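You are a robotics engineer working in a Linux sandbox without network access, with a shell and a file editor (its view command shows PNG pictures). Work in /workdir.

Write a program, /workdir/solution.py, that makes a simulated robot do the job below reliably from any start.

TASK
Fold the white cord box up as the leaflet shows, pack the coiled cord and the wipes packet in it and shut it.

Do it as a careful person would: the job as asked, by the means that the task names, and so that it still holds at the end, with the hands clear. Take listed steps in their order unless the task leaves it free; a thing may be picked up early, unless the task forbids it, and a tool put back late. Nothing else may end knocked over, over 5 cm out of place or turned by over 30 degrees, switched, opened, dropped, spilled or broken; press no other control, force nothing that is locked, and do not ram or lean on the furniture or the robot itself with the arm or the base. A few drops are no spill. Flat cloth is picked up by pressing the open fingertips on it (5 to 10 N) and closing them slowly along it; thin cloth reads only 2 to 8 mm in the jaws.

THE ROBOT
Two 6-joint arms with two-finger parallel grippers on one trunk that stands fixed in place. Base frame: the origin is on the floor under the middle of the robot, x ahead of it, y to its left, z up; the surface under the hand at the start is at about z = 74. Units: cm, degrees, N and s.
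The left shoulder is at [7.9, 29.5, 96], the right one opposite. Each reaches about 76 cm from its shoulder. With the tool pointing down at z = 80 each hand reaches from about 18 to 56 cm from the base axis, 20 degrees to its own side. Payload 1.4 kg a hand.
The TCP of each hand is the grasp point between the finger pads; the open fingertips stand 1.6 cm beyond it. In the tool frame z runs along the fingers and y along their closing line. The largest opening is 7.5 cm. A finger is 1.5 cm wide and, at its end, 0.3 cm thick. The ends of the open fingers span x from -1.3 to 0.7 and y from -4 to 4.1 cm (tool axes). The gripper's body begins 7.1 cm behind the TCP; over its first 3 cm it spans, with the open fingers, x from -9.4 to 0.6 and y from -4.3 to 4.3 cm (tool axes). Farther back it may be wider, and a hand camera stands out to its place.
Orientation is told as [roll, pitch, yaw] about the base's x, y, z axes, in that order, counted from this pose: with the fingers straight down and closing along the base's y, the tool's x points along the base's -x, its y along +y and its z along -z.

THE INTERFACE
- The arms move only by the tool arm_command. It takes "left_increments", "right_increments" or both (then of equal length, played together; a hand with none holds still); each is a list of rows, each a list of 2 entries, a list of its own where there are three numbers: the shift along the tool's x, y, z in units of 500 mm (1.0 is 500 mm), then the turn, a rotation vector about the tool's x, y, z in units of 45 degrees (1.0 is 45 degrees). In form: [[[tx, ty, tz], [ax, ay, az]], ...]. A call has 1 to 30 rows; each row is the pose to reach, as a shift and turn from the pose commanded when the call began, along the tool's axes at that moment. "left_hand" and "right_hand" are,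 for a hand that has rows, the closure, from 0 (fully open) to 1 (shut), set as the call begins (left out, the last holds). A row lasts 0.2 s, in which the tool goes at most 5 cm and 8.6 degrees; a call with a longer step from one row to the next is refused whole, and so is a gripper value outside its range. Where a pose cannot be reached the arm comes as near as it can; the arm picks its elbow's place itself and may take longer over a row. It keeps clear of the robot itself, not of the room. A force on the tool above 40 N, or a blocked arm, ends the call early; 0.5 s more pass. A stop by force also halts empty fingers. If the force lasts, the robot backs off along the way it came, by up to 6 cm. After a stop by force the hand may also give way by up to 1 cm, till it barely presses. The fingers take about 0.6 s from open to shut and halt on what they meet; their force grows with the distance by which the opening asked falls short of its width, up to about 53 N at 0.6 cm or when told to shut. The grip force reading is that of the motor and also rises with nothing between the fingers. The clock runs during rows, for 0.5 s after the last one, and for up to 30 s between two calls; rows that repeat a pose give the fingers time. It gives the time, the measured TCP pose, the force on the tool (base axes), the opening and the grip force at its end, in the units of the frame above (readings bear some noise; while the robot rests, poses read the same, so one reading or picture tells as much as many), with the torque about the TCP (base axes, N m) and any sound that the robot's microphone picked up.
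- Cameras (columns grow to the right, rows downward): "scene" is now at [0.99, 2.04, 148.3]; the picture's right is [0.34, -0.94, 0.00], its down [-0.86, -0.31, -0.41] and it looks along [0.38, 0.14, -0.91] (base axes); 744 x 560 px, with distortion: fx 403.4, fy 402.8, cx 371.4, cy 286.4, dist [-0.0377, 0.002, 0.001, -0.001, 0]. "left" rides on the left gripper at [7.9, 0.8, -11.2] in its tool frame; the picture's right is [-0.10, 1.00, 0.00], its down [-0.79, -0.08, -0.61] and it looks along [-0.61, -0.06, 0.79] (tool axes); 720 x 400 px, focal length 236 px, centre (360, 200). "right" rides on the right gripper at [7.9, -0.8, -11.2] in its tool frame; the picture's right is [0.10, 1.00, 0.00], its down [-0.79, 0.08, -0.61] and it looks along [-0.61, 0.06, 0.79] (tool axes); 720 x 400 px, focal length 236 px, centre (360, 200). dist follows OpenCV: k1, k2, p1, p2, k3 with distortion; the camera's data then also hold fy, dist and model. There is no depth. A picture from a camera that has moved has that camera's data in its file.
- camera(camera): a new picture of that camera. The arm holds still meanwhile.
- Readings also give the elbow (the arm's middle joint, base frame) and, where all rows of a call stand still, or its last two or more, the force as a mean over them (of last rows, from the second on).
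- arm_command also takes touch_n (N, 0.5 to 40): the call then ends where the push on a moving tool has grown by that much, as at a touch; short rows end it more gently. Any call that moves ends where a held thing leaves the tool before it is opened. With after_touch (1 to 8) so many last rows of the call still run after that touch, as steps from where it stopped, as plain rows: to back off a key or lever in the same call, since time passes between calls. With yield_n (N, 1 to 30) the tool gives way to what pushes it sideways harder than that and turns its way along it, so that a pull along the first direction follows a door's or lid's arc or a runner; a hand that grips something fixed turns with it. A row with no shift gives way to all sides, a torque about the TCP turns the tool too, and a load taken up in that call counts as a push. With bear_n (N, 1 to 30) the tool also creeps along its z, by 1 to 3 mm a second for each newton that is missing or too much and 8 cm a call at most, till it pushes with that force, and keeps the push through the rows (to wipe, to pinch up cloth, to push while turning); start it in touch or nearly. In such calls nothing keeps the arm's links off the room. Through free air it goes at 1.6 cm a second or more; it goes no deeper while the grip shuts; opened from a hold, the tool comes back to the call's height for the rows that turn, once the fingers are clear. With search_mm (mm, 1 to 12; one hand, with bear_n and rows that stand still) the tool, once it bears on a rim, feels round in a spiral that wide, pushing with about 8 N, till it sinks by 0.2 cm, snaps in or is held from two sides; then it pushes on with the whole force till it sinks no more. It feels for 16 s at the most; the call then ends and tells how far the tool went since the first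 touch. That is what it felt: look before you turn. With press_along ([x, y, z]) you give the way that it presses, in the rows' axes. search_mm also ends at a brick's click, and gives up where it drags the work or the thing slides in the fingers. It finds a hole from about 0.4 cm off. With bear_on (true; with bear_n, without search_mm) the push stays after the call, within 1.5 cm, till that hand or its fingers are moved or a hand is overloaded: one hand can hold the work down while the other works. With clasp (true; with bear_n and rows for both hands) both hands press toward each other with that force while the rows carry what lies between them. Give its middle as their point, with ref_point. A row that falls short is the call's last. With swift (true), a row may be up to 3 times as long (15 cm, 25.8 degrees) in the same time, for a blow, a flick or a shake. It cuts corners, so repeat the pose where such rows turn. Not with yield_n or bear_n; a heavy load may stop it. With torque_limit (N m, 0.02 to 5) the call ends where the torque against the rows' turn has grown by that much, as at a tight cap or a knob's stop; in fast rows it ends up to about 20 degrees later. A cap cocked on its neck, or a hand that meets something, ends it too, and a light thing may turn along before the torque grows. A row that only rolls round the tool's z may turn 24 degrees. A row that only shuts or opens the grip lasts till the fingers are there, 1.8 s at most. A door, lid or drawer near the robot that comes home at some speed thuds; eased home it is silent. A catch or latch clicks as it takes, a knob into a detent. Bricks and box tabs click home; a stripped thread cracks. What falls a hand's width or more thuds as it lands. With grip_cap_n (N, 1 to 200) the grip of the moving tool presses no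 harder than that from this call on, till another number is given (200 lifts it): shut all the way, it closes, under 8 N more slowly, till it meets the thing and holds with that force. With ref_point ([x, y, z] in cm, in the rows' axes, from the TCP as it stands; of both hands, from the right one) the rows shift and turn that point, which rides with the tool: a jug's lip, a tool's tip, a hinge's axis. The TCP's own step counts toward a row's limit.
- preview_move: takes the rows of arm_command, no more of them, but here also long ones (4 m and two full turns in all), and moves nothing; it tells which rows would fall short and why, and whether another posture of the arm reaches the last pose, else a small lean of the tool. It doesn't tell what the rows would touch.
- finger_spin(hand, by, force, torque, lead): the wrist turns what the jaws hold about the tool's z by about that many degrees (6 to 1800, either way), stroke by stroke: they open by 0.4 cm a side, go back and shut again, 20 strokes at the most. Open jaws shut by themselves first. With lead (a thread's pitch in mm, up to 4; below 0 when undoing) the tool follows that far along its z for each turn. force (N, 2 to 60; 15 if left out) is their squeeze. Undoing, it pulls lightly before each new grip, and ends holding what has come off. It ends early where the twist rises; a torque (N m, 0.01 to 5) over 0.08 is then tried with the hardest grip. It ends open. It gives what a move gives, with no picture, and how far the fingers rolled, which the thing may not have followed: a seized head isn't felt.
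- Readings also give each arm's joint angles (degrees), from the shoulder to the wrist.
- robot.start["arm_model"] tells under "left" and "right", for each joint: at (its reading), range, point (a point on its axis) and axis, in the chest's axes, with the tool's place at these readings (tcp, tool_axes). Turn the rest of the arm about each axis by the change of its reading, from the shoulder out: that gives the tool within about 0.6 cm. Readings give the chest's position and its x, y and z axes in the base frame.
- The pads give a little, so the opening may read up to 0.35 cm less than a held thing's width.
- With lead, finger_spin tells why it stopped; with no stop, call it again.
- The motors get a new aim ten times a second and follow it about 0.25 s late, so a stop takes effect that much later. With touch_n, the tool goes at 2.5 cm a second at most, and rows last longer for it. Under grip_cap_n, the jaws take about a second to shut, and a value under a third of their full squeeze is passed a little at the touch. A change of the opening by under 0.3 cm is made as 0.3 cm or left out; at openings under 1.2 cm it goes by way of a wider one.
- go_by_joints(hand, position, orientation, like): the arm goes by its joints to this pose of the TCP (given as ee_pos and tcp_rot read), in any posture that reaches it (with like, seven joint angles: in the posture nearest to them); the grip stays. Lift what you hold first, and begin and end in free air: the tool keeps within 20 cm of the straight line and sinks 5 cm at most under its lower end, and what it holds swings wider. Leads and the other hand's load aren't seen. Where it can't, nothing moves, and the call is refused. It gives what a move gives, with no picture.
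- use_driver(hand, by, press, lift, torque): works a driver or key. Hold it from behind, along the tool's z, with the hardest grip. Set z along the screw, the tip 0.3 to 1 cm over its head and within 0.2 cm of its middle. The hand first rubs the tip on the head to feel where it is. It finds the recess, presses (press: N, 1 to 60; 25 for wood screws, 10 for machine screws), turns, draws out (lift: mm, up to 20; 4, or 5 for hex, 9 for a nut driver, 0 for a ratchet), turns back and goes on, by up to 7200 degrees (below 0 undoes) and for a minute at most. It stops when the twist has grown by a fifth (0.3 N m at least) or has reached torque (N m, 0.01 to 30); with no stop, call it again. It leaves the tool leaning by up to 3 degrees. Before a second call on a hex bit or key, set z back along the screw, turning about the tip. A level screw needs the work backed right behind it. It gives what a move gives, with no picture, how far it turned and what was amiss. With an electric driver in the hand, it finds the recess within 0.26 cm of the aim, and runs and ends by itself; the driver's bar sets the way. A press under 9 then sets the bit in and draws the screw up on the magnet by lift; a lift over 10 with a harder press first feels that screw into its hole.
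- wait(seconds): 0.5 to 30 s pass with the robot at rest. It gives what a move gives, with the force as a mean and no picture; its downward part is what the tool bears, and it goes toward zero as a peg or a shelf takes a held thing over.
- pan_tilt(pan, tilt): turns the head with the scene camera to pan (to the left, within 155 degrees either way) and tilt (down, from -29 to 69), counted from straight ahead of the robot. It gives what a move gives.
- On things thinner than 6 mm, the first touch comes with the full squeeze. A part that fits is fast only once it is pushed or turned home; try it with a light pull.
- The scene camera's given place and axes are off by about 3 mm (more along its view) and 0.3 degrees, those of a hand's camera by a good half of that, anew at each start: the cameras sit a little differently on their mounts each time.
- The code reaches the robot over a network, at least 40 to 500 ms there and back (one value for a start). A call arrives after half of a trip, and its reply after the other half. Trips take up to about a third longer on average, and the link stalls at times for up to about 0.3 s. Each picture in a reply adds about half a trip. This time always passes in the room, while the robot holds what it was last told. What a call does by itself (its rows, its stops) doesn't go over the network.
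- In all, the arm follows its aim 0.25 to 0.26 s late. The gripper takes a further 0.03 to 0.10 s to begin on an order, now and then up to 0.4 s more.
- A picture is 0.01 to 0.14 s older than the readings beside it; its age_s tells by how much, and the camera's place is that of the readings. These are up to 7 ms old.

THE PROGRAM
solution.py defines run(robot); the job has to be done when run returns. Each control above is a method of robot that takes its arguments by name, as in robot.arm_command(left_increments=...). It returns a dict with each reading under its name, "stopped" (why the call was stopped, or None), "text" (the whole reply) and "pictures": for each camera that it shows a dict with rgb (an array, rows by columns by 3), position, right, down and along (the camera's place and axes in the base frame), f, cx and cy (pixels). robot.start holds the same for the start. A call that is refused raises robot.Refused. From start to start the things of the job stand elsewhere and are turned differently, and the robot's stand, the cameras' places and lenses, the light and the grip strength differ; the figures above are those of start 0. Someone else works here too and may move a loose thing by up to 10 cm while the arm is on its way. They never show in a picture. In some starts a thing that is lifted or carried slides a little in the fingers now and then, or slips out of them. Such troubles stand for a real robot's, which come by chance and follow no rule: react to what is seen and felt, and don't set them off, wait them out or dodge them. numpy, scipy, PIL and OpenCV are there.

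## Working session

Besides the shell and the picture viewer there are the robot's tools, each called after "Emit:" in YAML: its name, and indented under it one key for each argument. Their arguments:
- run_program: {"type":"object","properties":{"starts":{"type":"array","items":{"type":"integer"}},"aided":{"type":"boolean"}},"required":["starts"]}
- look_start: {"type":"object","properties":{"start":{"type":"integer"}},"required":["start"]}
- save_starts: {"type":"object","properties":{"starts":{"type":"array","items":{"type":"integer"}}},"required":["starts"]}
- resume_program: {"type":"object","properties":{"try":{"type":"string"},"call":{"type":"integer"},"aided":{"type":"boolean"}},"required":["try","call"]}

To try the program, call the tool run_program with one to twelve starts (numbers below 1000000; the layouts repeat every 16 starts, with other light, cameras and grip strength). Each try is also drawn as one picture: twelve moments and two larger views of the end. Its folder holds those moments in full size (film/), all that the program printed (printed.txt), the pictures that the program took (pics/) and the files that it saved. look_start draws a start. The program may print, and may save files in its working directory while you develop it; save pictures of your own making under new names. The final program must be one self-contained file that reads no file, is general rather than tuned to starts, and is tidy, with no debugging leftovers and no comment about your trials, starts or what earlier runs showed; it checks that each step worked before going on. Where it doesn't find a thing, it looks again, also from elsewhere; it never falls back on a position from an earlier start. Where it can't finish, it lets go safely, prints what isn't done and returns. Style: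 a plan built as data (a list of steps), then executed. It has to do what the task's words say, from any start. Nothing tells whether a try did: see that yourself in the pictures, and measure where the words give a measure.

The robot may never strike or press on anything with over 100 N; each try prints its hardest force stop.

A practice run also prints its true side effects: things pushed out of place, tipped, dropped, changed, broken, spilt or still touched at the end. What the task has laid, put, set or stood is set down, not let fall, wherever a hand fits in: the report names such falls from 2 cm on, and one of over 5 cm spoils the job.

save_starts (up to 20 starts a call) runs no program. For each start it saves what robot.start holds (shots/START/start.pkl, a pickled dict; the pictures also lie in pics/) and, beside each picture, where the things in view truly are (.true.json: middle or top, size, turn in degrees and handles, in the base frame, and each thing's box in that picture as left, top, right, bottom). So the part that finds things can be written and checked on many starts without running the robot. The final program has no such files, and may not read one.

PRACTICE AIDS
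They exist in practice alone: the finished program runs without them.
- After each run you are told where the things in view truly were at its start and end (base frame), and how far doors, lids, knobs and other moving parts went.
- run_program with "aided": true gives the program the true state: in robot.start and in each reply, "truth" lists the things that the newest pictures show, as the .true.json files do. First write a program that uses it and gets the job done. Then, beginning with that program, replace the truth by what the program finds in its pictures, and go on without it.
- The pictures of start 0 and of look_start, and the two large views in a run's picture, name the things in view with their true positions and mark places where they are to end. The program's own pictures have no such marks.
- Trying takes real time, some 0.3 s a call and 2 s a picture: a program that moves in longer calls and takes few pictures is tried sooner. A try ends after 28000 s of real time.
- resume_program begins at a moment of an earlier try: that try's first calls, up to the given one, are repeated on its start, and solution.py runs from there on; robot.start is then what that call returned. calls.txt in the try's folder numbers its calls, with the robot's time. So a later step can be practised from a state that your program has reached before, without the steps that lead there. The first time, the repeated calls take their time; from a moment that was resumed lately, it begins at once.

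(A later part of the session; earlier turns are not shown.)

Emit:
run_program:
  starts: [32,33,34,35,36,37,38,39,40,41,42,43]
  aided: true

```text
start 32: the program ran to its end; ended at 1113 s after 650 calls; force stops 0; side effects: none; picture: runs/078_start32/film.png
truly, at the start (base frame, cm): white cord box middle [41.3, 10.5, 74.1], turned -25.0 degrees; coiled cord middle [23.4, 23.4, 74.8], turned -85.0 degrees; white cord box inside top [41.4, 10.6, 74.3], turned -25.0 degrees; wipes packet middle [29.8, -12.3, 74.8], turned -50.0 degrees; white cord box left back ear middle [35.2, 22.8, 74.1], turned to 0.0 degrees (shut 90.0, open 0.0); white cord box left lid wing middle [39.7, 30.0, 74.1], turned to 0.0 degrees (shut 90.0, open 0.0); white cord box inner wall middle [35.4, -2.2, 74.1], turned to 0.0 degrees (shut 90.0, open 0.0); white cord box wall top middle [36.5, 0.2, 74.1], turned to -0.0 degrees (shut 90.0, open 0.0); white cord box left side middle [31.5, 15.0, 74.1], turned to -0.0 degrees (shut 90.0, open 0.0); white cord box left front ear middle [27.8, 7.0, 74.1], turned to -0.0 degrees (shut 90.0, open 0.0); white cord box front wall middle [37.7, 2.7, 74.1], turned to -0.0 degrees (shut 90.0, open 0.0); white cord box back wall middle [44.9, 18.3, 74.1], turned to -0.0 degrees (shut 90.0, open 0.0); white cord box lid middle [48.4, 25.6, 74.1], turned to -0.0 degrees (shut 90.0, open 0.0); white cord box lid flap middle [51.6, 32.6, 74.1], turned to 0.0 degrees (shut 90.0, open 0.0); white cord box right front ear middle [47.3, -2.1, 74.1], turned to -0.0 degrees (shut 90.0, open 0.0); white cord box right lid wing middle [57.3, 21.8, 74.1], turned to 0.0 degrees (shut 90.0, open 0.0)
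truly, at the end (base frame, cm): white cord box middle [34.4, 3.6, 74.1], turned 1.0 degrees; coiled cord middle [37.2, 3.7, 75.1], turned 159.0 degrees; orange patch cord middle [29.3, -41.0, 74.2]; orange plug middle [42.9, -38.6, 74.5], turned -90.0 degrees; orange plug middle [42.9, -43.4, 74.5], turned -90.0 degrees; blue patch cord middle [28.9, -50.4, 74.2]; blue plug middle [42.5, -48.0, 74.5], turned -90.0 degrees; blue plug middle [42.5, -52.8, 74.5], turned -90.0 degrees; white cord box back wall middle [34.3, 10.0, 76.5], turned to 87.0 degrees (shut 90.0, open 0.0); white cord box left back ear middle [28.5, 9.5, 76.5], turned to 89.3 degrees (shut 90.0, open 0.0); teal plug middle [42.9, -57.4, 74.5], turned -90.0 degrees; white cord box lid middle [34.4, 4.4, 79.2], turned to 89.4 degrees (shut 90.0, open 0.0); light source middle [56.8, -51.0, 78.6], turned -90.0 degrees; white cord box left lid wing middle [26.4, 3.9, 77.5], turned to 89.2 degrees (shut 90.0, open 0.0); white cord box wall top middle [34.4, -2.3, 78.9], turned to 81.6 degrees (shut 90.0, open 0.0); white cord box left side middle [25.9, 3.5, 76.5], turned to 88.8 degrees (shut 90.0, open 0.0)
truly, parts that move: white cord box left back ear turns from 90 (shut) to 0 (open) degrees: 0 at the start, -8.6 to 164.4 on the way, 89.3 at the end; white cord box left lid wing turns from 90 (shut) to 0 (open) degrees: 0 at the start, 0 to 151.1 on the way, 89.2 at the end; white cord box inner wall turns from 90 (shut) to 0 (open) degrees: 0 at the start, 0 to 109.3 on the way, 97.5 at the end; white cord box wall top turns from 90 (shut) to 0 (open) degrees: -0 at the start, -0 to 97.3 on the way, 81.6 at the end; white cord box left side turns from 90 (shut) to 0 (open) degrees: -0 at the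 start, -0.2 to 138.6 on the way, 88.8 at the end; white cord box left front ear turns from 90 (shut) to 0 (open) degrees: -0 at the start, -8.6 to 163.3 on the way, 89.6 at the end; white cord box front wall turns from 90 (shut) to 0 (open) degrees: -0 at the start, -0 to 92.9 on the way, 89.4 at the end; white cord box back wall turns from 90 (shut) to 0 (open) degrees: -0 at the start, -9 to 90.6 on the way, 87 at the end
Could not gauge the left hand in steep poses: the hand does not hold the cord.
  at call 65  | 41.3 10.5 74.1 y65.5 t0
Could not fold the lid's flap: the left arm cannot reach [40.4 10.5 85.6].
  at call 507 Ls89 Lf90 F89 T82 I97 Lw90 P-3 | 44.0 -8.0 74.1 y99.4 t0
Could not shut the lid: the flap has not gone in.
  at call 646 Ls89 F89 T82 B87 D89 Lw89
Could not shut the lid: the right arm cannot reach [60. -3. 84.].
  at call 650 Ls89 F89 T82 B87 D89 Lw89
calls 650 Ls89 F89 T82 B87 D89 Lw89 C(37.2 3.7 75.1 y159 t0) W(29.5 3.2 75.1 y90 t0) [(385, 'click, click')]

start 33: the program ran to its end; ended at 1175 s after 681 calls; force stops 0; side effects: none; picture: runs/078_start33/film.png
truly, at the start (base frame, cm): white cord box middle [40.3, -8.0, 74.1], turned -82.0 degrees; coiled cord middle [55.3, 22.2, 74.8], turned 104.0 degrees; white cord box inside top [40.4, -7.9, 74.3], turned -82.0 degrees; wipes packet middle [39.9, -31.7, 74.8], turned -30.0 degrees; white cord box right front ear middle [33.0, -19.8, 74.1], turned to -0.0 degrees (shut 90.0, open 0.0); white cord box right side middle [41.8, -18.6, 74.1], turned to -0.0 degrees (shut 90.0, open 0.0); white cord box left front ear middle [30.0, 1.5, 74.1], turned to -0.0 degrees (shut 90.0, open 0.0); white cord box front wall middle [31.7, -9.2, 74.1], turned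 to -0.0 degrees (shut 90.0, open 0.0); white cord box wall top middle [29.0, -9.5, 74.1], turned to -0.0 degrees (shut 90.0, open 0.0); white cord box left side middle [38.7, 2.7, 74.1], turned to 0.0 degrees (shut 90.0, open 0.0); white cord box inner wall middle [26.4, -9.9, 74.1], turned to -0.0 degrees (shut 90.0, open 0.0); white cord box right back ear middle [50.2, -17.4, 74.1], turned to 0.0 degrees (shut 90.0, open 0.0); white cord box left back ear middle [47.2, 3.9, 74.1], turned to 0.0 degrees (shut 90.0, open 0.0); white cord box back wall middle [48.8, -6.7, 74.1], turned to -0.0 degrees (shut 90.0, open 0.0); white cord box right lid wing middle [58.4, -15.2, 74.1], turned to 0.0 degrees (shut 90.0, open 0.0); white cord box left lid wing middle [55.7, 4.0, 74.1], turned to 0.0 degrees (shut 90.0, open 0.0)
truly, at the end (base frame, cm): coiled cord middle [36.6, 4.1, 75.1], turned -10.0 degrees; white cord box inside top [34.1, 3.9, 74.3], turned 0.0 degrees; orange patch cord middle [39.3, -46.0, 74.2]; white cord box back wall middle [34.1, 10.1, 76.5], turned to 87.5 degrees (shut 90.0, open 0.0); blue patch cord middle [38.9, -55.4, 74.2]; orange plug middle [52.9, -43.6, 74.5], turned -90.0 degrees; white cord box lid middle [34.1, 4.4, 78.6], turned to 95.2 degrees (shut 90.0, open 0.0); orange plug middle [52.9, -48.4, 74.5], turned -90.0 degrees; white cord box left lid wing middle [26.1, 4.2, 76.8], turned to 88.4 degrees (shut 90.0, open 0.0); white cord box left side middle [25.7, 3.7, 76.5], turned to 89.8 degrees (shut 90.0, open 0.0); blue plug middle [52.5, -53.0, 74.5], turned -90.0 degrees; white cord box wall top middle [34.1, -2.2, 78.9], turned to 81.2 degrees (shut 90.0, open 0.0); white cord box right lid wing middle [42.1, 4.2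, 76.8], turned to 88.1 degrees (shut 90.0, open 0.0); white cord box right side middle [42.5, 3.7, 76.5], turned to 89.8 degrees (shut 90.0, open 0.0); white cord box front wall middle [34.1, -2.6, 76.5], turned to 89.5 degrees (shut 90.0, open 0.0); white cord box inner wall middle [34.1, -1.9, 76.6], turned to 97.8 degrees (shut 90.0, open 0.0)
truly, parts that move: white cord box right front ear turns from 90 (shut) to 0 (open) degrees: -0 at the start, -3.4 to 159.7 on the way, 89.6 at the end; white cord box right side turns from 90 (shut) to 0 (open) degrees: -0 at the start, -0 to 136.1 on the way, 89.8 at the end; white cord box left front ear turns from 90 (shut) to 0 (open) degrees: -0 at the start, -12.1 to 163.6 on the way, 89.6 at the end; white cord box front wall turns from 90 (shut) to 0 (open) degrees: -0 at the start, -0 to 92.9 on the way, 89.5 at the end; white cord box wall top turns from 90 (shut) to 0 (open) degrees: -0 at the start, -0 to 98.6 on the way, 81.2 at the end; white cord box left side turns from 90 (shut) to 0 (open) degrees: 0 at the start, -0.2 to 140.3 on the way, 89.8 at the end; white cord box inner wall turns from 90 (shut) to 0 (open) degrees: -0 at the start, -0 to 109.4 on the way, 97.8 at the end; white cord box right back ear turns from 90 (shut) to 0 (open) degrees: 0 at the start, -3.4 to 163.9 on the way, 89.5 at the end
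The box is folded, packed and shut.
calls 681 Ls90 Rs90 F90 T81 B88 D95 Lw88 Rw88 C(36.6 4.1 75.1 y-10 t0) W(29.1 3.6 75.1 y91 t0) [(415, 'click, click')]

start 34: the program ran to its end; ended at 1134 s after 644 calls; force stops 0; side effects: none; picture: runs/078_start34/film.png
truly, at the start (base frame, cm): white cord box middle [28.9, -1.9, 74.1], turned -56.0 degrees; coiled cord middle [34.3, 25.5, 74.8], turned -40.0 degrees; white cord box inside top [29.0, -1.8, 74.3], turned -56.0 degrees; wipes packet middle [48.9, -13.4, 74.8], turned -96.0 degrees; blue patch cord middle [28.9, -50.4, 74.2]; blue plug middle [42.5, -52.8, 74.5], turned -90.0 degrees; blue plug middle [42.5, -48.0, 74.5], turned -90.0 degrees; orange patch cord middle [29.3, -41.0, 74.2]; teal plug middle [42.9, -57.4, 74.5], turned -90.0 degrees; orange plug middle [42.9, -43.4, 74.5], turned -90.0 degrees; white cord box left lid wing middle [37.7, 15.6, 74.1], turned to 0.0 degrees (shut 90.0, open 0.0); orange plug middle [42.9, -38.6, 74.5], turned -90.0 degrees; white cord box left back ear middle [30.1, 11.8, 74.1], turned to 0.0 degrees (shut 90.0, open 0.0); light source middle [56.8, -51.0, 78.6], turned -90.0 degrees; white cord box lid middle [42.8, 7.4, 74.1], turned to -0.0 degrees (shut 90.0, open 0.0); white cord box left side middle [22.9, 7.1, 74.1], turned to 0.0 degrees (shut 90.0, open 0.0)
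truly, at the end (base frame, cm): coiled cord middle [37.0, 4.7, 75.1], turned 168.0 degrees; white cord box inside top [33.9, 4.1, 74.3], turned 0.0 degrees; orange patch cord middle [29.3, -41.0, 74.2]; orange plug middle [42.9, -38.6, 74.5], turned -90.0 degrees; orange plug middle [42.9, -43.4, 74.5], turned -90.0 degrees; blue patch cord middle [28.9, -50.4, 74.2]; blue plug middle [42.5, -48.0, 74.5], turned -90.0 degrees; blue plug middle [42.5, -52.8, 74.5], turned -90.0 degrees; white cord box back wall middle [33.9, 10.3, 76.5], turned to 87.5 degrees (shut 90.0, open 0.0); teal plug middle [42.9, -57.4, 74.5], turned -90.0 degrees; white cord box lid middle [33.9, 4.6, 78.6], turned to 95.1 degrees (shut 90.0, open 0.0); light source middle [56.8, -51.0, 78.6], turned -90.0 degrees; white cord box left lid wing middle [25.9, 4.4, 76.8], turned to 87.8 degrees (shut 90.0, open 0.0); white cord box left side middle [25.5, 3.9, 76.5], turned to 89.7 degrees (shut 90.0, open 0.0); white cord box wall top middle [33.9, -2.0, 78.9], turned to 84.2 degrees (shut 90.0, open 0.0); white cord box right lid wing middle [41.9, 4.4, 76.8], turned to 87.8 degrees (shut 90.0, open 0.0)
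truly, parts that move: white cord box left lid wing turns from 90 (shut) to 0 (open) degrees: 0 at the start, 0 to 149.3 on the way, 87.8 at the end; white cord box left back ear turns from 90 (shut) to 0 (open) degrees: 0 at the start, -11.4 to 163.1 on the way, 89.4 at the end; white cord box lid turns from 90 (shut) to 0 (open) degrees: -0 at the start, -4.3 to 95.1 on the way, 95.1 at the end; white cord box left side turns from 90 (shut) to 0 (open) degrees: 0 at the start, -0.2 to 140 on the way, 89.7 at the end; white cord box right front ear turns from 90 (shut) to 0 (open) degrees: -0 at the start, -10.3 to 157.4 on the way, 89.6 at the end; white cord box right side turns from 90 (shut) to 0 (open) degrees: -0 at the start, -0 to 139.4 on the way, 89.7 at the end; white cord box back wall turns from 90 (shut) to 0 (open) degrees: -0 at the start, -11.9 to 90.5 on the way, 87.5 at the end; white cord box right back ear turns from 90 (shut) to 0 (open) degrees: 0 at the start, -10.3 to 155.9 on the way, 89.4 at the end
The box is folded, packed and shut.
calls 644 Ls90 T84 B88 D95 Lw88 C(37.0 4.7 75.1 y168 t0) W(28.9 3.6 75.1 y-89 t0) [(369, 'click, click')]

start 35: the program ran to its end; ended at 1298 s after 677 calls; force stops 0; side effects: none; picture: runs/078_start35/film.png
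truly, at the start (base frame, cm): white cord box middle [38.4, 0.5, 74.1], turned -83.0 degrees; coiled cord middle [37.5, 36.1, 74.8], turned -126.0 degrees; white cord box inside top [38.6, 0.5, 74.3], turned -83.0 degrees; wipes packet middle [40.2, -20.7, 74.8], turned -157.0 degrees; blue patch cord middle [33.9, -45.4, 74.2]; orange patch cord middle [34.3, -36.0, 74.2]; blue plug middle [47.5, -43.0, 74.5], turned -90.0 degrees; blue plug middle [47.5, -47.8, 74.5], turned -90.0 degrees; orange plug middle [47.9, -38.4, 74.5], turned -90.0 degrees; teal plug middle [47.9, -52.4, 74.5], turned -90.0 degrees; orange plug middle [47.9, -33.6, 74.5], turned -90.0 degrees; green plug middle [47.5, -66.6, 74.5], turned -90.0 degrees; purple patch cord middle [34.3, -73.6, 74.2]; light source middle [61.8, -46.0, 78.6], turned -90.0 degrees; white cord box right front ear middle [31.1, -11.3, 74.1], turned to -0.0 degrees (shut 90.0, open 0.0); purple plug middle [47.9, -71.2, 74.5], turned -90.0 degrees
truly, at the end (base frame, cm): coiled cord middle [36.9, 4.3, 75.1], turned 161.0 degrees; white cord box inside top [33.7, 3.9, 74.3], turned 0.0 degrees; wipes packet middle [28.7, 3.4, 75.1], turned -91.0 degrees; orange patch cord middle [34.3, -36.0, 74.2]; blue patch cord middle [33.9, -45.4, 74.2]; orange plug middle [47.9, -33.6, 74.5], turned -90.0 degrees; orange plug middle [47.9, -38.4, 74.5], turned -90.0 degrees; blue plug middle [47.5, -43.0, 74.5], turned -90.0 degrees; blue plug middle [47.5, -47.8, 74.5], turned -90.0 degrees; white cord box back wall middle [33.7, 10.1, 76.5], turned to 87.5 degrees (shut 90.0, open 0.0); teal plug middle [47.9, -52.4, 74.5], turned -90.0 degrees; white cord box lid middle [33.7, 4.5, 78.6], turned to 95.0 degrees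 (shut 90.0, open 0.0); white cord box left lid wing middle [25.7, 4.3, 76.9], turned to 88.6 degrees (shut 90.0, open 0.0); white cord box wall top middle [33.7, -2.2, 78.9], turned to 82.5 degrees (shut 90.0, open 0.0); light source middle [61.8, -46.0, 78.6], turned -90.0 degrees; white cord box left side middle [25.3, 3.8, 76.5], turned to 89.6 degrees (shut 90.0, open 0.0)
truly, parts that move: white cord box right front ear turns from 90 (shut) to 0 (open) degrees: -0 at the start, -6.3 to 159 on the way, 89.6 at the end; white cord box left side turns from 90 (shut) to 0 (open) degrees: -0 at the start, -0.2 to 140.2 on the way, 89.6 at the end; white cord box left front ear turns from 90 (shut) to 0 (open) degrees: -0 at the start, -11.9 to 163.3 on the way, 89.6 at the end; white cord box right side turns from 90 (shut) to 0 (open) degrees: -0 at the start, -0 to 137.6 on the way, 89.6 at the end; white cord box left back ear turns from 90 (shut) to 0 (open) degrees: 0 at the start, -11.8 to 162.7 on the way, 89.3 at the end; white cord box back wall turns from 90 (shut) to 0 (open) degrees: -0 at the start, -10.5 to 90.5 on the way, 87.5 at the end; white cord box front wall turns from 90 (shut) to 0 (open) degrees: -0 at the start, -0 to 93 on the way, 89.4 at the end; white cord box left lid wing turns from 90 (shut) to 0 (open) degrees: 0 at the start, 0 to 149 on the way, 88.6 at the end
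Could not shut the lid: the box is not to be seen.
  at call 633 Ls89 T82 B87 D90 Lw89 | 33.7 3.8 74.1 y90.0 t0
Could not shut the lid: the box is not to be seen.
  at call 645 Ls89 T82 B87 D90 Lw89 | 33.7 3.8 74.1 y90.0 t0
Could not shut the lid: the box is not to be seen.
  at call 657 Ls89 T82 B87 D90 Lw89 | 33.7 3.8 74.1 y90.0 t0
The box is folded, packed and shut.
calls 677 Ls90 T82 B88 D95 Lw89 C(36.9 4.3 75.1 y161 t0) W(28.7 3.4 75.1 y-91 t0) [(383, 'click, click')]

start 36: the program ran to its end; ended at 1284 s after 612 calls; force stops 0; side effects: none; picture: runs/078_start36/film.png
truly, at the start (base frame, cm): white cord box middle [37.6, 4.7, 74.1], turned -91.0 degrees; coiled cord middle [48.0, 26.0, 74.8], turned 103.0 degrees; white cord box inside top [37.8, 4.7, 74.3], turned -91.0 degrees; wipes packet middle [33.4, -21.0, 74.8], turned 142.0 degrees; white cord box left front ear middle [28.9, 15.5, 74.1], turned to -0.0 degrees (shut 90.0, open 0.0); white cord box right front ear middle [28.6, -6.0, 74.1], turned to -0.0 degrees (shut 90.0, open 0.0); white cord box left side middle [37.7, 15.5, 74.1], turned to -0.0 degrees (shut 90.0, open 0.0); white cord box front wall middle [29.0, 4.8, 74.1], turned to -0.0 degrees (shut 90.0, open 0.0); white cord box wall top middle [26.3, 4.8, 74.1], turned to -0.0 degrees (shut 90.0, open 0.0); white cord box right side middle [37.5, -6.1, 74.1], turned to -0.0 degrees (shut 90.0, open 0.0); white cord box inner wall middle [23.6, 4.8, 74.1], turned to 0.0 degrees (shut 90.0, open 0.0); white cord box left back ear middle [46.3, 15.4, 74.1], turned to 0.0 degrees (shut 90.0, open 0.0); white cord box back wall middle [46.2, 4.6, 74.1], turned to -0.0 degrees (shut 90.0, open 0.0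); white cord box right back ear middle [46.0, -6.1, 74.1], turned to 0.0 degrees (shut 90.0, open 0.0); white cord box left lid wing middle [54.7, 14.2, 74.1], turned to 0.0 degrees (shut 90.0, open 0.0); white cord box lid middle [54.3, 4.5, 74.1], turned to -0.0 degrees (shut 90.0, open 0.0)
truly, at the end (base frame, cm): coiled cord middle [36.1, 3.7, 75.1], turned -14.0 degrees; white cord box inside top [33.4, 3.7, 74.3], turned 0.0 degrees; wipes packet middle [28.2, 3.2, 75.1], turned -90.0 degrees; orange patch cord middle [34.3, -41.0, 74.2]; blue patch cord middle [33.9, -50.4, 74.2]; orange plug middle [47.9, -38.6, 74.5], turned -90.0 degrees; orange plug middle [47.9, -43.4, 74.5], turned -90.0 degrees; blue plug middle [47.5, -48.0, 74.5], turned -90.0 degrees; white cord box back wall middle [33.4, 9.9, 76.5], turned to 87.4 degrees (shut 90.0, open 0.0); blue plug middle [47.5, -52.8, 74.5], turned -90.0 degrees; white cord box lid middle [33.4, 4.2, 78.6], turned to 94.8 degrees (shut 90.0, open 0.0); white cord box left lid wing middle [25.4, 4.1, 76.9], turned to 88.9 degrees (shut 90.0, open 0.0); teal plug middle [47.9, -57.4, 74.5], turned -90.0 degrees; white cord box left side middle [25.0, 3.6, 76.5], turned to 89.6 degrees (shut 90.0, open 0.0); white cord box wall top middle [33.3, -2.5, 78.9], turned to 82.6 degrees (shut 90.0, open 0.0); white cord box right lid wing middle [41.4, 3.9, 76.9], turned to 87.7 degrees (shut 90.0, open 0.0)
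truly, parts that move: white cord box left front ear turns from 90 (shut) to 0 (open) degrees: -0 at the start, -10.7 to 163.2 on the way, 89.6 at the end; white cord box right front ear turns from 90 (shut) to 0 (open) degrees: -0 at the start, -10.7 to 152.7 on the way, 89.6 at the end; white cord box left side turns from 90 (shut) to 0 (open) degrees: -0 at the start, -0.2 to 139.7 on the way, 89.6 at the end; white cord box front wall turns from 90 (shut) to 0 (open) degrees: -0 at the start, -0 to 92.9 on the way, 89.4 at the end; white cord box wall top turns from 90 (shut) to 0 (open) degrees: -0 at the start, -0 to 97.8 on the way, 82.6 at the end; white cord box right side turns from 90 (shut) to 0 (open) degrees: -0 at the start, -0 to 139.6 on the way, 89.6 at the end; white cord box inner wall turns from 90 (shut) to 0 (open) degrees: 0 at the start, 0 to 108.8 on the way, 96.5 at the end; white cord box left back ear turns from 90 (shut) to 0 (open) degrees: 0 at the start, -10.7 to 163.2 on the way, 89.4 at the end
The box is folded, packed and shut.
calls 612 Ls90 F89 T83 B87 D95 Lw89 Rw88 C(36.1 3.7 75.1 y-14 t0) W(28.2 3.2 75.1 y-90 t0) [(365, 'click, click')]

start 37: the program ran to its end; ended at 748 s after 475 calls; force stops 0; side effects: none; picture: runs/078_start37/film.png
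truly, at the start (base frame, cm): white cord box middle [32.8, 7.2, 74.1], turned -84.0 degrees; coiled cord middle [30.1, 31.1, 74.8], turned 142.0 degrees; white cord box inside top [33.0, 7.2, 74.3], turned -84.0 degrees; wipes packet middle [37.2, -19.1, 74.8], turned -38.0 degrees; white cord box left back ear middle [40.2, 18.8, 74.1], turned to 0.0 degrees (shut 90.0, open 0.0); white cord box left side middle [31.7, 17.9, 74.1], turned to -0.0 degrees (shut 90.0, open 0.0); white cord box right front ear middle [25.2, -4.5, 74.1], turned to -0.0 degrees (shut 90.0, open 0.0); white cord box left lid wing middle [48.7, 18.6, 74.1], turned to 0.0 degrees (shut 90.0, open 0.0); white cord box right side middle [34.0, -3.5, 74.1], turned to -0.0 degrees (shut 90.0, open 0.0); white cord box front wall middle [24.3, 6.3, 74.1], turned to -0.0 degrees (shut 90.0, open 0.0); white cord box wall top middle [21.6, 6.0, 74.1], turned to -0.0 degrees (shut 90.0, open 0.0); white cord box left front ear middle [22.9, 16.9, 74.1], turned to -0.0 degrees (shut 90.0, open 0.0); white cord box inner wall middle [19.0, 5.7, 74.1], turned to 0.0 degrees (shut 90.0, open 0.0); white cord box right back ear middle [42.5, -2.6, 74.1], turned to 0.0 degrees (shut 90.0, open 0.0); white cord box back wall middle [41.4, 8.1, 74.1], turned to -0.0 degrees (shut 90.0, open 0.0); white cord box lid middle [49.5, 9.0, 74.1], turned to -0.0 degrees (shut 90.0, open 0.0)
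truly, at the end (base frame, cm): white cord box middle [43.5, -8.0, 74.2], turned 7.0 degrees; coiled cord middle [47.3, 40.3, 74.8], turned 75.0 degrees; white cord box inside top [43.4, -7.8, 74.3], turned 7.0 degrees; wipes packet middle [51.6, -21.8, 74.8], turned -1.0 degrees; orange patch cord middle [29.3, -31.0, 74.2]; blue patch cord middle [28.9, -40.4, 74.2]; blue plug middle [42.5, -38.0, 74.5], turned -90.0 degrees; orange plug middle [42.9, -33.4, 74.5], turned -90.0 degrees; orange plug middle [42.9, -28.6, 74.5], turned -90.0 degrees; blue plug middle [42.5, -42.8, 74.5], turned -90.0 degrees; teal plug middle [42.9, -47.4, 74.5], turned -90.0 degrees; white cord box wall top middle [44.2, -13.9, 78.9], turned to 81.7 degrees (shut 90.0, open 0.0); white cord box lid flap middle [40.7, 16.2, 74.2], turned to 0.2 degrees (shut 90.0, open 0.0); white cord box front wall middle [44.2, -14.2, 76.5], turned to 89.4 degrees (shut 90.0, open 0.0); light source middle [56.8, -41.0, 78.6], turned -90.0 degrees; white cord box inner wall middle [44.1, -13.5, 76.6], turned to 97.3 degrees (shut 90.0, open 0.0)
truly, parts that move: white cord box left back ear turns from 90 (shut) to 0 (open) degrees: 0 at the start, -13.4 to 159.5 on the way, 87.8 at the end; white cord box left side turns from 90 (shut) to 0 (open) degrees: -0 at the start, -0.2 to 140.9 on the way, 88.9 at the end; white cord box right front ear turns from 90 (shut) to 0 (open) degrees: -0 at the start, -11.7 to 155.6 on the way, 89.6 at the end; white cord box left lid wing turns from 90 (shut) to 0 (open) degrees: 0 at the start, 0 to 1.8 on the way, 1 at the end; white cord box right side turns from 90 (shut) to 0 (open) degrees: -0 at the start, -0 to 140.1 on the way, 88.9 at the end; white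 cord box front wall turns from 90 (shut) to 0 (open) degrees: -0 at the start, -0 to 92.6 on the way, 89.4 at the end; white cord box wall top turns from 90 (shut) to 0 (open) degrees: -0 at the start, -0 to 98.1 on the way, 81.7 at the end; white cord box left front ear turns from 90 (shut) to 0 (open) degrees: -0 at the start, -13.4 to 163.3 on the way, 89.6 at the end
Could not raise the back wall and the lid: the wipes no longer lie there.
  at call 414  | 33.4 0.4 74.1 y0.0 t0
Could not raise the back wall and the lid: the wipes no longer lie there.
  at call 426  | 33.4 0.4 74.1 y0.0 t0
Could not raise the back wall and the lid: the wipes cannot be seen.
  at call 458 F89 T82 I97 | 43.5 -8.0 74.2 y96.4 t0
Could not raise the back wall and the lid: the wipes cannot be seen.
  at call 475 F89 T82 I97 | 43.5 -8.0 74.2 y96.4 t0
calls 475 F89 T82 I97 | 43.5 -8.0 74.2 y96.4 t0 C(47.3 40.3 74.8 y75 t0) W(51.6 -21.8 74.8 y-1 t0) [(380, 'click, click')]

start 38: the program ran to its end; ended at 1384 s after 727 calls; force stops 0; side effects: none; picture: runs/078_start38/film.png
truly, at the start (base frame, cm): white cord box middle [44.5, -0.5, 74.1], turned -84.0 degrees; coiled cord middle [49.1, 23.3, 74.8], turned -87.0 degrees; white cord box inside top [44.7, -0.5, 74.3], turned -84.0 degrees; wipes packet middle [49.2, -22.5, 74.8], turned 90.0 degrees; white cord box right front ear middle [36.9, -12.2, 74.1], turned to -0.0 degrees (shut 90.0, open 0.0); white cord box inner wall middle [30.6, -2.1, 74.1], turned to -0.0 degrees (shut 90.0, open 0.0); white cord box left front ear middle [34.6, 9.2, 74.1], turned to -0.0 degrees (shut 90.0, open 0.0); white cord box wall top middle [33.3, -1.8, 74.1], turned to -0.0 degrees (shut 90.0, open 0.0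); white cord box front wall middle [35.9, -1.5, 74.1], turned to -0.0 degrees (shut 90.0, open 0.0); white cord box right side middle [45.7, -11.3, 74.1], turned to 0.0 degrees (shut 90.0, open 0.0); white cord box left side middle [43.4, 10.2, 74.1], turned to 0.0 degrees (shut 90.0, open 0.0); white cord box left back ear middle [51.9, 11.1, 74.1], turned to 0.0 degrees (shut 90.0, open 0.0); white cord box right back ear middle [54.2, -10.3, 74.1], turned to 0.0 degrees (shut 90.0, open 0.0); white cord box back wall middle [53.1, 0.4, 74.1], turned to -0.0 degrees (shut 90.0, open 0.0); white cord box left lid wing middle [60.4, 10.9, 74.1], turned to 0.0 degrees (shut 90.0, open 0.0); white cord box right lid wing middle [62.5, -8.3, 74.1], turned to 0.0 degrees (shut 90.0, open 0.0)
truly, at the end (base frame, cm): white cord box middle [37.4, 5.0, 74.2], turned -5.0 degrees; coiled cord middle [39.8, 5.0, 75.1], turned 154.0 degrees; wipes packet middle [32.2, 5.4, 75.2], turned 86.0 degrees; orange patch cord middle [44.3, -46.0, 74.2]; white cord box back wall middle [38.0, 11.4, 76.5], turned to 85.3 degrees (shut 90.0, open 0.0); white cord box lid middle [37.5, 6.2, 80.6], turned to 76.4 degrees (shut 90.0, open 0.0); white cord box left lid wing middle [29.4, 6.1, 79.1], turned to 89.0 degrees (shut 90.0, open 0.0); blue patch cord middle [43.9, -55.4, 74.2]; white cord box left side middle [29.0, 5.8, 76.5], turned to 89.8 degrees (shut 90.0, open 0.0); orange plug middle [57.9, -43.6, 74.5], turned -90.0 degrees; white cord box right lid wing middle [45.3, 4.6, 79.1], turned to 88.8 degrees (shut 90.0, open 0.0); white cord box lid flap middle [36.9, 0.2, 80.6], turned to 89.9 degrees (shut 90.0, open 0.0); orange plug middle [57.9, -48.4, 74.5], turned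 -90.0 degrees; white cord box wall top middle [36.8, -0.9, 78.8], turned to 95.1 degrees (shut 90.0, open 0.0); white cord box right side middle [45.7, 4.2, 76.5], turned to 89.8 degrees (shut 90.0, open 0.0); white cord box front wall middle [36.8, -1.2, 76.5], turned to 89.4 degrees (shut 90.0, open 0.0)
truly, parts that move: white cord box right front ear turns from 90 (shut) to 0 (open) degrees: -0 at the start, -12.5 to 155.7 on the way, 89.6 at the end; white cord box inner wall turns from 90 (shut) to 0 (open) degrees: -0 at the start, -0 to 106.6 on the way, 88.5 at the end; white cord box left front ear turns from 90 (shut) to 0 (open) degrees: -0 at the start, -9.2 to 163.9 on the way, 89.6 at the end; white cord box wall top turns from 90 (shut) to 0 (open) degrees: -0 at the start, -0 to 97.4 on the way, 95.1 at the end; white cord box front wall turns from 90 (shut) to 0 (open) degrees: -0 at the start, -0.1 to 92.8 on the way, 89.4 at the end; white cord box right side turns from 90 (shut) to 0 (open) degrees: 0 at the start, 0 to 140.5 on the way, 89.8 at the end; white cord box left side turns from 90 (shut) to 0 (open) degrees: 0 at the start, -0.2 to 138.9 on the way, 89.8 at the end; white cord box left back ear turns from 90 (shut) to 0 (open) degrees: 0 at the start, -9.1 to 163.2 on the way, 89.2 at the end
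Could not shut the lid: the lid stands open.
  at call 642 Ls90 Rs90 F89 T95 B85 D76 Lw89 P90 | 37.4 5.4 74.2 y84.3 t0
Could not shut the lid: the lid stands open.
  at call 670 Ls90 Rs90 F89 T95 B85 D76 Lw89 P90 | 37.4 5.3 74.2 y84.3 t0
Could not shut the lid: the lid stands open.
  at call 700 Ls90 Rs90 F89 T95 B85 D76 Lw89 P90 | 37.4 5.1 74.2 y84.5 t0
Could not shut the lid: the lid stands open.
  at call 727 Ls90 Rs90 F89 T95 B85 D76 Lw89 P90 | 37.4 5.0 74.2 y84.5 t0
calls 727 Ls90 Rs90 F89 T95 B85 D76 Lw89 P90 | 37.4 5.0 74.2 y84.5 t0 C(39.8 5.0 75.1 y154 t0) W(32.2 5.4 75.2 y86 t0) [(365, 'click, click')]

start 39: the program ran to its end; ended at 988 s after 554 calls; force stops 0; side effects: none; picture: runs/078_start39/film.png
truly, at the start (base frame, cm): white cord box middle [37.6, 4.2, 74.1], turned -90.0 degrees; coiled cord middle [31.8, 30.9, 74.8], turned -27.0 degrees; white cord box inside top [37.8, 4.2, 74.3], turned -90.0 degrees; wipes packet middle [41.3, -20.3, 74.8], turned -118.0 degrees; white cord box right front ear middle [28.8, -6.5, 74.1], turned to -0.0 degrees (shut 90.0, open 0.0); white cord box right side middle [37.6, -6.5, 74.1], turned to -0.0 degrees (shut 90.0, open 0.0); white cord box left front ear middle [28.7, 15.0, 74.1], turned to -0.0 degrees (shut 90.0, open 0.0); white cord box left side middle [37.6, 15.0, 74.1], turned to -0.0 degrees (shut 90.0, open 0.0); white cord box front wall middle [29.0, 4.2, 74.1], turned to -0.0 degrees (shut 90.0, open 0.0); white cord box wall top middle [26.3, 4.2, 74.1], turned to -0.0 degrees (shut 90.0, open 0.0); white cord box right back ear middle [46.2, -6.5, 74.1], turned to 0.0 degrees (shut 90.0, open 0.0); white cord box inner wall middle [23.6, 4.2, 74.1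], turned to 0.0 degrees (shut 90.0, open 0.0); white cord box left back ear middle [46.1, 15.0, 74.1], turned to 0.0 degrees (shut 90.0, open 0.0); white cord box back wall middle [46.2, 4.2, 74.1], turned to -0.0 degrees (shut 90.0, open 0.0); white cord box right lid wing middle [54.6, -5.4, 74.1], turned to 0.0 degrees (shut 90.0, open 0.0); white cord box left lid wing middle [54.6, 13.9, 74.1], turned to 0.0 degrees (shut 90.0, open 0.0)
truly, at the end (base frame, cm): white cord box middle [43.2, -7.4, 74.1], turned 9.0 degrees; coiled cord middle [47.6, 39.9, 74.8], turned -107.0 degrees; white cord box inside top [43.2, -7.2, 74.3], turned 9.0 degrees; wipes packet middle [55.6, -18.2, 74.8], turned -180.0 degrees; orange patch cord middle [34.3, -36.0, 74.2]; blue patch cord middle [33.9, -45.4, 74.2]; white cord box lid flap middle [40.0, 13.4, 84.6], turned to -7.7 degrees (shut 90.0, open 0.0); orange plug middle [47.9, -33.6, 74.5], turned -90.0 degrees; orange plug middle [47.9, -38.4, 74.5], turned -90.0 degrees; blue plug middle [47.5, -43.0, 74.5], turned -90.0 degrees; white cord box left front ear middle [38.6, -14.1, 76.6], turned to 89.6 degrees (shut 90.0, open 0.0); white cord box wall top middle [44.1, -13.3, 78.9], turned to 80.7 degrees (shut 90.0, open 0.0); blue plug middle [47.5, -47.8, 74.5], turned -90.0 degrees; white cord box front wall middle [44.2, -13.6, 76.5], turned to 89.5 degrees (shut 90.0, open 0.0); white cord box left lid wing middle [31.4, 5.9, 80.5], turned to 0.8 degrees (shut 90.0, open 0.0); white cord box inner wall middle [44.1, -12.9, 76.6], turned to 98.3 degrees (shut 90.0, open 0.0)
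truly, parts that move: white cord box right front ear turns from 90 (shut) to 0 (open) degrees: -0 at the start, -11.8 to 154 on the way, 89.6 at the end; white cord box right side turns from 90 (shut) to 0 (open) degrees: -0 at the start, -0 to 140.1 on the way, 88.7 at the end; white cord box left front ear turns from 90 (shut) to 0 (open) degrees: -0 at the start, -19.6 to 163.7 on the way, 89.6 at the end; white cord box left side turns from 90 (shut) to 0 (open) degrees: -0 at the start, -0.2 to 143.1 on the way, 88.7 at the end; white cord box front wall turns from 90 (shut) to 0 (open) degrees: -0 at the start, -0 to 91.9 on the way, 89.5 at the end; white cord box wall top turns from 90 (shut) to 0 (open) degrees: -0 at the start, -0 to 98.5 on the way, 80.7 at the end; white cord box right back ear turns from 90 (shut) to 0 (open) degrees: 0 at the start, -11.7 to 161.9 on the way, 89.9 at the end; white cord box inner wall turns from 90 (shut) to 0 (open) degrees: 0 at the start, 0 to 108.3 on the way, 98.3 at the end
Could not fold the lid's right wing: a move was cut short: left hand out of reach, approached as far as the arm can: row 1 (row 1: the arm can't take that pose from this posture; short by 0.0 cm and 3.0 degrees).
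  at call 470 Ls89 Lf90 Rf90 F90 T81 I98 D-2 P-6 | 43.5 -8.0 74.1 y97.7 t0
Could not fold the lid's right wing: a move was cut short: left hand out of reach, approached as far as the arm can: row 1 (row 1: the arm can't take that pose from this posture; short by 0.0 cm and 4.0 degrees).
  at call 499 Ls89 Lf90 Rf90 F90 T81 I98 P-6 | 43.4 -7.8 74.1 y97.7 t0
Could not fold the lid's right wing: a move was cut short: left hand out of reach, approached as far as the arm can: row 1 (row 1: the arm can't take that pose from this posture; short by 0.0 cm and 3.0 degrees).
  at call 527 Ls89 Lf90 Rf90 F90 T81 I98 D-2 P-8 | 43.4 -7.7 74.1 y98.6 t0
Could not fold the lid's right wing: a move was cut short: left hand out of reach, approached as far as the arm can: row 1 (row 1: the arm can't take that pose from this posture; short by 0.0 cm and 4.0 degrees).
  at call 554 Ls89 Lf90 F90 T81 I98 Rw89 P-8 | 43.2 -7.4 74.1 y98.9 t0
calls 554 Ls89 Lf90 F90 T81 I98 Rw89 P-8 | 43.2 -7.4 74.1 y98.9 t0 C(47.6 39.9 74.8 y-107 t0) W(55.6 -18.2 74.8 y-180 t0) [(396, 'click, click')]

start 40: the program ran to its end; ended at 1170 s after 595 calls; force stops 0; side effects: none; picture: runs/078_start40/film.png
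truly, at the start (base frame, cm): white cord box middle [31.4, 11.6, 74.1], turned -97.0 degrees; coiled cord middle [28.1, 36.0, 74.8], turned 48.0 degrees; white cord box inside top [31.5, 11.6, 74.3], turned -97.0 degrees; wipes packet middle [30.9, -12.9, 74.8], turned -6.0 degrees; white cord box right side middle [30.0, 0.9, 74.1], turned to -0.0 degrees (shut 90.0, open 0.0); white cord box right front ear middle [21.3, 2.0, 74.1], turned to -0.0 degrees (shut 90.0, open 0.0); white cord box right back ear middle [38.5, -0.1, 74.1], turned to 0.0 degrees (shut 90.0, open 0.0); white cord box left side middle [32.7, 22.3, 74.1], turned to -0.0 degrees (shut 90.0, open 0.0); white cord box front wall middle [22.8, 12.7, 74.1], turned to -0.0 degrees (shut 90.0, open 0.0); white cord box left front ear middle [23.9, 23.4, 74.1], turned to -0.0 degrees (shut 90.0, open 0.0); white cord box wall top middle [20.1, 13.0, 74.1], turned to -0.0 degrees (shut 90.0, open 0.0); white cord box back wall middle [39.9, 10.6, 74.1], turned to -0.0 degrees (shut 90.0, open 0.0); white cord box inner wall middle [17.5, 13.4, 74.1], turned to 0.0 degrees (shut 90.0, open 0.0); white cord box left back ear middle [41.2, 21.2, 74.1], turned to 0.0 degrees (shut 90.0, open 0.0); white cord box right lid wing middle [47.0, -0.1, 74.1], turned to 0.0 degrees (shut 90.0, open 0.0); white cord box lid middle [48.0, 9.5, 74.1], turned to -0.0 degrees (shut 90.0, open 0.0)
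truly, at the end (base frame, cm): white cord box middle [42.9, -8.0, 74.1], turned 9.0 degrees; coiled cord middle [46.7, 41.0, 74.8], turned 78.0 degrees; white cord box inside top [42.9, -7.8, 74.3], turned 9.0 degrees; wipes packet middle [51.5, -21.6, 74.8], turned 0.0 degrees; orange patch cord middle [29.3, -31.0, 74.2]; blue patch cord middle [28.9, -40.4, 74.2]; blue plug middle [42.5, -38.0, 74.5], turned -90.0 degrees; orange plug middle [42.9, -33.4, 74.5], turned -90.0 degrees; white cord box lid flap middle [39.7, 12.4, 85.2], turned to -3.2 degrees (shut 90.0, open 0.0); orange plug middle [42.9, -28.6, 74.5], turned -90.0 degrees; blue plug middle [42.5, -42.8, 74.5], turned -90.0 degrees; teal plug middle [42.9, -47.4, 74.5], turned -90.0 degrees; white cord box wall top middle [43.8, -13.8, 78.9], turned to 80.8 degrees (shut 90.0, open 0.0); white cord box front wall middle [43.9, -14.2, 76.5], turned to 89.5 degrees (shut 90.0, open 0.0); white cord box inner wall middle [43.7, -13.5, 76.6], turned to 98.3 degrees (shut 90.0, open 0.0); light source middle [56.8, -41.0, 78.6], turned -90.0 degrees
truly, parts that move: white cord box right side turns from 90 (shut) to 0 (open) degrees: -0 at the start, -0 to 137.4 on the way, 88.7 at the end; white cord box right front ear turns from 90 (shut) to 0 (open) degrees: -0 at the start, -6 to 159.6 on the way, 89.6 at the end; white cord box right back ear turns from 90 (shut) to 0 (open) degrees: 0 at the start, -6 to 164.1 on the way, 91 at the end; white cord box left side turns from 90 (shut) to 0 (open) degrees: -0 at the start, -0.2 to 139.3 on the way, 88.7 at the end; white cord box front wall turns from 90 (shut) to 0 (open) degrees: -0 at the start, -0 to 93.8 on the way, 89.5 at the end; white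 cord box left front ear turns from 90 (shut) to 0 (open) degrees: -0 at the start, -10.1 to 163.7 on the way, 89.6 at the end; white cord box wall top turns from 90 (shut) to 0 (open) degrees: -0 at the start, -0 to 100.2 on the way, 80.8 at the end; white cord box back wall turns from 90 (shut) to 0 (open) degrees: -0 at the start, -9.1 to 90 on the way, 37.8 at the end
Could not fold the lid's flap: the left arm cannot reach [40.5 10.2 85.6].
  at call 534 Ls89 F90 T81 I98 Lw91 P-3 | 43.0 -8.0 74.1 y98.2 t0
Could not fold the lid's flap: the left arm cannot reach [40.5 10.1 85.6].
  at call 554 Ls89 F90 T81 I98 Lw91 P-3 | 42.9 -8.0 74.1 y98.5 t0
Could not fold the lid's flap: the left arm cannot reach [40.4 10.1 85.6].
  at call 573 Ls89 F90 T81 I98 Lw91 P-3 | 42.9 -8.0 74.1 y98.8 t0
Could not fold the lid's flap: the left arm cannot reach [40.4 10.1 85.6].
  at call 595 Ls89 F90 T81 I98 Lw91 P-3 | 42.9 -8.0 74.1 y98.5 t0
calls 595 Ls89 F90 T81 I98 Lw91 P-3 | 42.9 -8.0 74.1 y98.5 t0 C(46.7 41.0 74.8 y78 t0) W(51.5 -21.6 74.8 y0 t0) [(388, 'click, click')]

start 41: the program ran to its end; ended at 859 s after 497 calls; force stops 0; side effects: none; picture: runs/078_start41/film.png
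truly, at the start (base frame, cm): white cord box middle [29.4, 15.6, 74.1], turned -108.0 degrees; coiled cord middle [49.0, 33.3, 74.8], turned -151.0 degrees; white cord box inside top [29.6, 15.5, 74.3], turned -108.0 degrees; wipes packet middle [22.5, -16.3, 74.8], turned -30.0 degrees; white cord box left side middle [32.8, 25.8, 74.1], turned to -0.0 degrees (shut 90.0, open 0.0); white cord box right side middle [26.0, 5.4, 74.1], turned to 0.0 degrees (shut 90.0, open 0.0); white cord box left front ear middle [24.4, 28.6, 74.1], turned to -0.0 degrees (shut 90.0, open 0.0); white cord box right back ear middle [34.1, 2.7, 74.1], turned to 0.0 degrees (shut 90.0, open 0.0); white cord box left back ear middle [40.9, 23.1, 74.1], turned to 0.0 degrees (shut 90.0, open 0.0); white cord box right front ear middle [17.6, 8.2, 74.1], turned to -0.0 degrees (shut 90.0, open 0.0); white cord box right lid wing middle [42.5, 1.0, 74.1], turned to 0.0 degrees (shut 90.0, open 0.0); white cord box front wall middle [21.2, 18.3, 74.1], turned to -0.0 degrees (shut 90.0, open 0.0); white cord box wall top middle [18.7, 19.1, 74.1], turned to -0.0 degrees (shut 90.0, open 0.0); white cord box back wall middle [37.6, 12.8, 74.1], turned to -0.0 degrees (shut 90.0, open 0.0); white cord box inner wall middle [16.1, 20.0, 74.1], turned to -0.0 degrees (shut 90.0, open 0.0); white cord box left lid wing middle [48.6, 19.4, 74.1], turned to 0.0 degrees (shut 90.0, open 0.0)
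truly, at the end (base frame, cm): white cord box middle [43.4, -8.2, 74.1], turned 7.0 degrees; coiled cord middle [48.3, 39.8, 74.8], turned -117.0 degrees; white cord box inside top [43.4, -8.1, 74.3], turned 7.0 degrees; wipes packet middle [51.8, -21.9, 74.8], turned -1.0 degrees; orange patch cord middle [29.3, -31.0, 74.2]; blue patch cord middle [28.9, -40.4, 74.2]; blue plug middle [42.5, -38.0, 74.5], turned -90.0 degrees; orange plug middle [42.9, -33.4, 74.5], turned -90.0 degrees; orange plug middle [42.9, -28.6, 74.5], turned -90.0 degrees; blue plug middle [42.5, -42.8, 74.5], turned -90.0 degrees; white cord box lid flap middle [41.2, 10.2, 87.4], turned to 1.5 degrees (shut 90.0, open 0.0); teal plug middle [42.9, -47.4, 74.5], turned -90.0 degrees; white cord box wall top middle [44.2, -14.1, 78.9], turned to 81.8 degrees (shut 90.0, open 0.0); white cord box front wall middle [44.2, -14.5, 76.5], turned to 89.4 degrees (shut 90.0, open 0.0); light source middle [56.8, -41.0, 78.6], turned -90.0 degrees; white cord box inner wall middle [44.1, -13.8, 76.6], turned to 97.3 degrees (shut 90.0, open 0.0)
truly, parts that move: white cord box left side turns from 90 (shut) to 0 (open) degrees: -0 at the start, -0.2 to 142 on the way, 88.8 at the end; white cord box right side turns from 90 (shut) to 0 (open) degrees: 0 at the start, 0 to 139.6 on the way, 88.8 at the end; white cord box left front ear turns from 90 (shut) to 0 (open) degrees: -0 at the start, -16.5 to 163.4 on the way, 89.6 at the end; white cord box right back ear turns from 90 (shut) to 0 (open) degrees: 0 at the start, -10.6 to 163.6 on the way, 91 at the end; white cord box left back ear turns from 90 (shut) to 0 (open) degrees: 0 at the start, -16.4 to 163.1 on the way, 90.6 at the end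; white cord box right front ear turns from 90 (shut) to 0 (open) degrees: -0 at the start, -10.6 to 153.8 on the way, 89.6 at the end; white cord box right lid wing turns from 90 (shut) to 0 (open) degrees: 0 at the start, 0 to 1 on the way, 0.7 at the end; white cord box front wall turns from 90 (shut) to 0 (open) degrees: -0 at the start, -0 to 92.2 on the way, 89.4 at the end
Could not gauge the left hand in steep poses: the hand does not hold the wipes.
  at call 93  | 29.4 15.6 74.1 y-18.5 t0
Could not raise the back wall and the lid: the wipes no longer lie there.
  at call 446 F89 T82 I97 | 43.6 -7.9 74.1 y97.2 t0
Could not raise the back wall and the lid: the wipes no longer lie there.
  at call 458 F89 T82 I97 | 43.6 -7.9 74.1 y97.2 t0
Could not fold the lid's right wing: the wipes no longer lie there.
  at call 497 F89 T82 I97 | 43.4 -8.2 74.1 y97.4 t0
calls 497 F89 T82 I97 | 43.4 -8.2 74.1 y97.4 t0 C(48.3 39.8 74.8 y-117 t0) W(51.8 -21.9 74.8 y-1 t0) [(392, 'click, click')]

start 42: the program ran to its end; ended at 1020 s after 579 calls; force stops 0; side effects: none; picture: runs/078_start42/film.png
truly, at the start (base frame, cm): white cord box middle [36.4, -3.4, 74.1], turned -107.0 degrees; coiled cord middle [42.6, 20.0, 74.8], turned -80.0 degrees; white cord box inside top [36.6, -3.4, 74.3], turned -107.0 degrees; wipes packet middle [38.6, -26.6, 74.8], turned -45.0 degrees; white cord box left front ear middle [31.0, 9.4, 74.1], turned to -0.0 degrees (shut 90.0, open 0.0); white cord box left side middle [39.5, 6.9, 74.1], turned to -0.0 degrees (shut 90.0, open 0.0); white cord box right back ear middle [41.6, -16.1, 74.1], turned to 0.0 degrees (shut 90.0, open 0.0); white cord box front wall middle [28.1, -0.9, 74.1], turned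 to -0.0 degrees (shut 90.0, open 0.0); white cord box right side middle [33.3, -13.7, 74.1], turned to -0.0 degrees (shut 90.0, open 0.0); white cord box wall top middle [25.6, -0.2, 74.1], turned to -0.0 degrees (shut 90.0, open 0.0); white cord box inner wall middle [23.0, 0.6, 74.1], turned to 0.0 degrees (shut 90.0, open 0.0); white cord box right lid wing middle [50.0, -17.5, 74.1], turned to 0.0 degrees (shut 90.0, open 0.0); white cord box left back ear middle [47.7, 4.5, 74.1], turned to 0.0 degrees (shut 90.0, open 0.0); white cord box right front ear middle [24.9, -11.2, 74.1], turned to -0.0 degrees (shut 90.0, open 0.0); white cord box back wall middle [44.7, -5.8, 74.1], turned to -0.0 degrees (shut 90.0, open 0.0); orange plug middle [42.9, -43.6, 74.5], turned -90.0 degrees
truly, at the end (base frame, cm): white cord box middle [33.4, -2.4, 74.2], turned -1.0 degrees; coiled cord middle [47.0, 41.1, 74.8], turned -101.0 degrees; white cord box inside top [33.4, -2.3, 74.3], turned -1.0 degrees; wipes packet middle [53.1, -27.6, 74.8], turned 0.0 degrees; orange patch cord middle [29.3, -46.0, 74.2]; white cord box lid flap middle [33.7, 21.9, 74.2], turned to 0.4 degrees (shut 90.0, open 0.0); orange plug middle [42.9, -43.6, 74.5], turned -90.0 degrees; white cord box inner wall middle [33.2, -13.7, 78.1], turned to 25.5 degrees (shut 90.0, open 0.0); orange plug middle [42.9, -48.4, 74.5], turned -90.0 degrees; white cord box wall top middle [33.3, -13.4, 75.5], turned to 48.7 degrees (shut 90.0, open 0.0); blue patch cord middle [28.9, -55.4, 74.2]; white cord box lid middle [33.6, 14.3, 74.2], turned to 0.1 degrees (shut 90.0, open 0.0); white cord box left lid wing middle [23.9, 14.7, 74.2], turned to 0.5 degrees (shut 90.0, open 0.0); blue plug middle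 [42.5, -53.0, 74.5], turned -90.0 degrees; white cord box front wall middle [33.3, -11.0, 74.7], turned to 13.4 degrees (shut 90.0, open 0.0); white cord box left front ear middle [27.4, -8.2, 77.0], turned to 90.8 degrees (shut 90.0, open 0.0)
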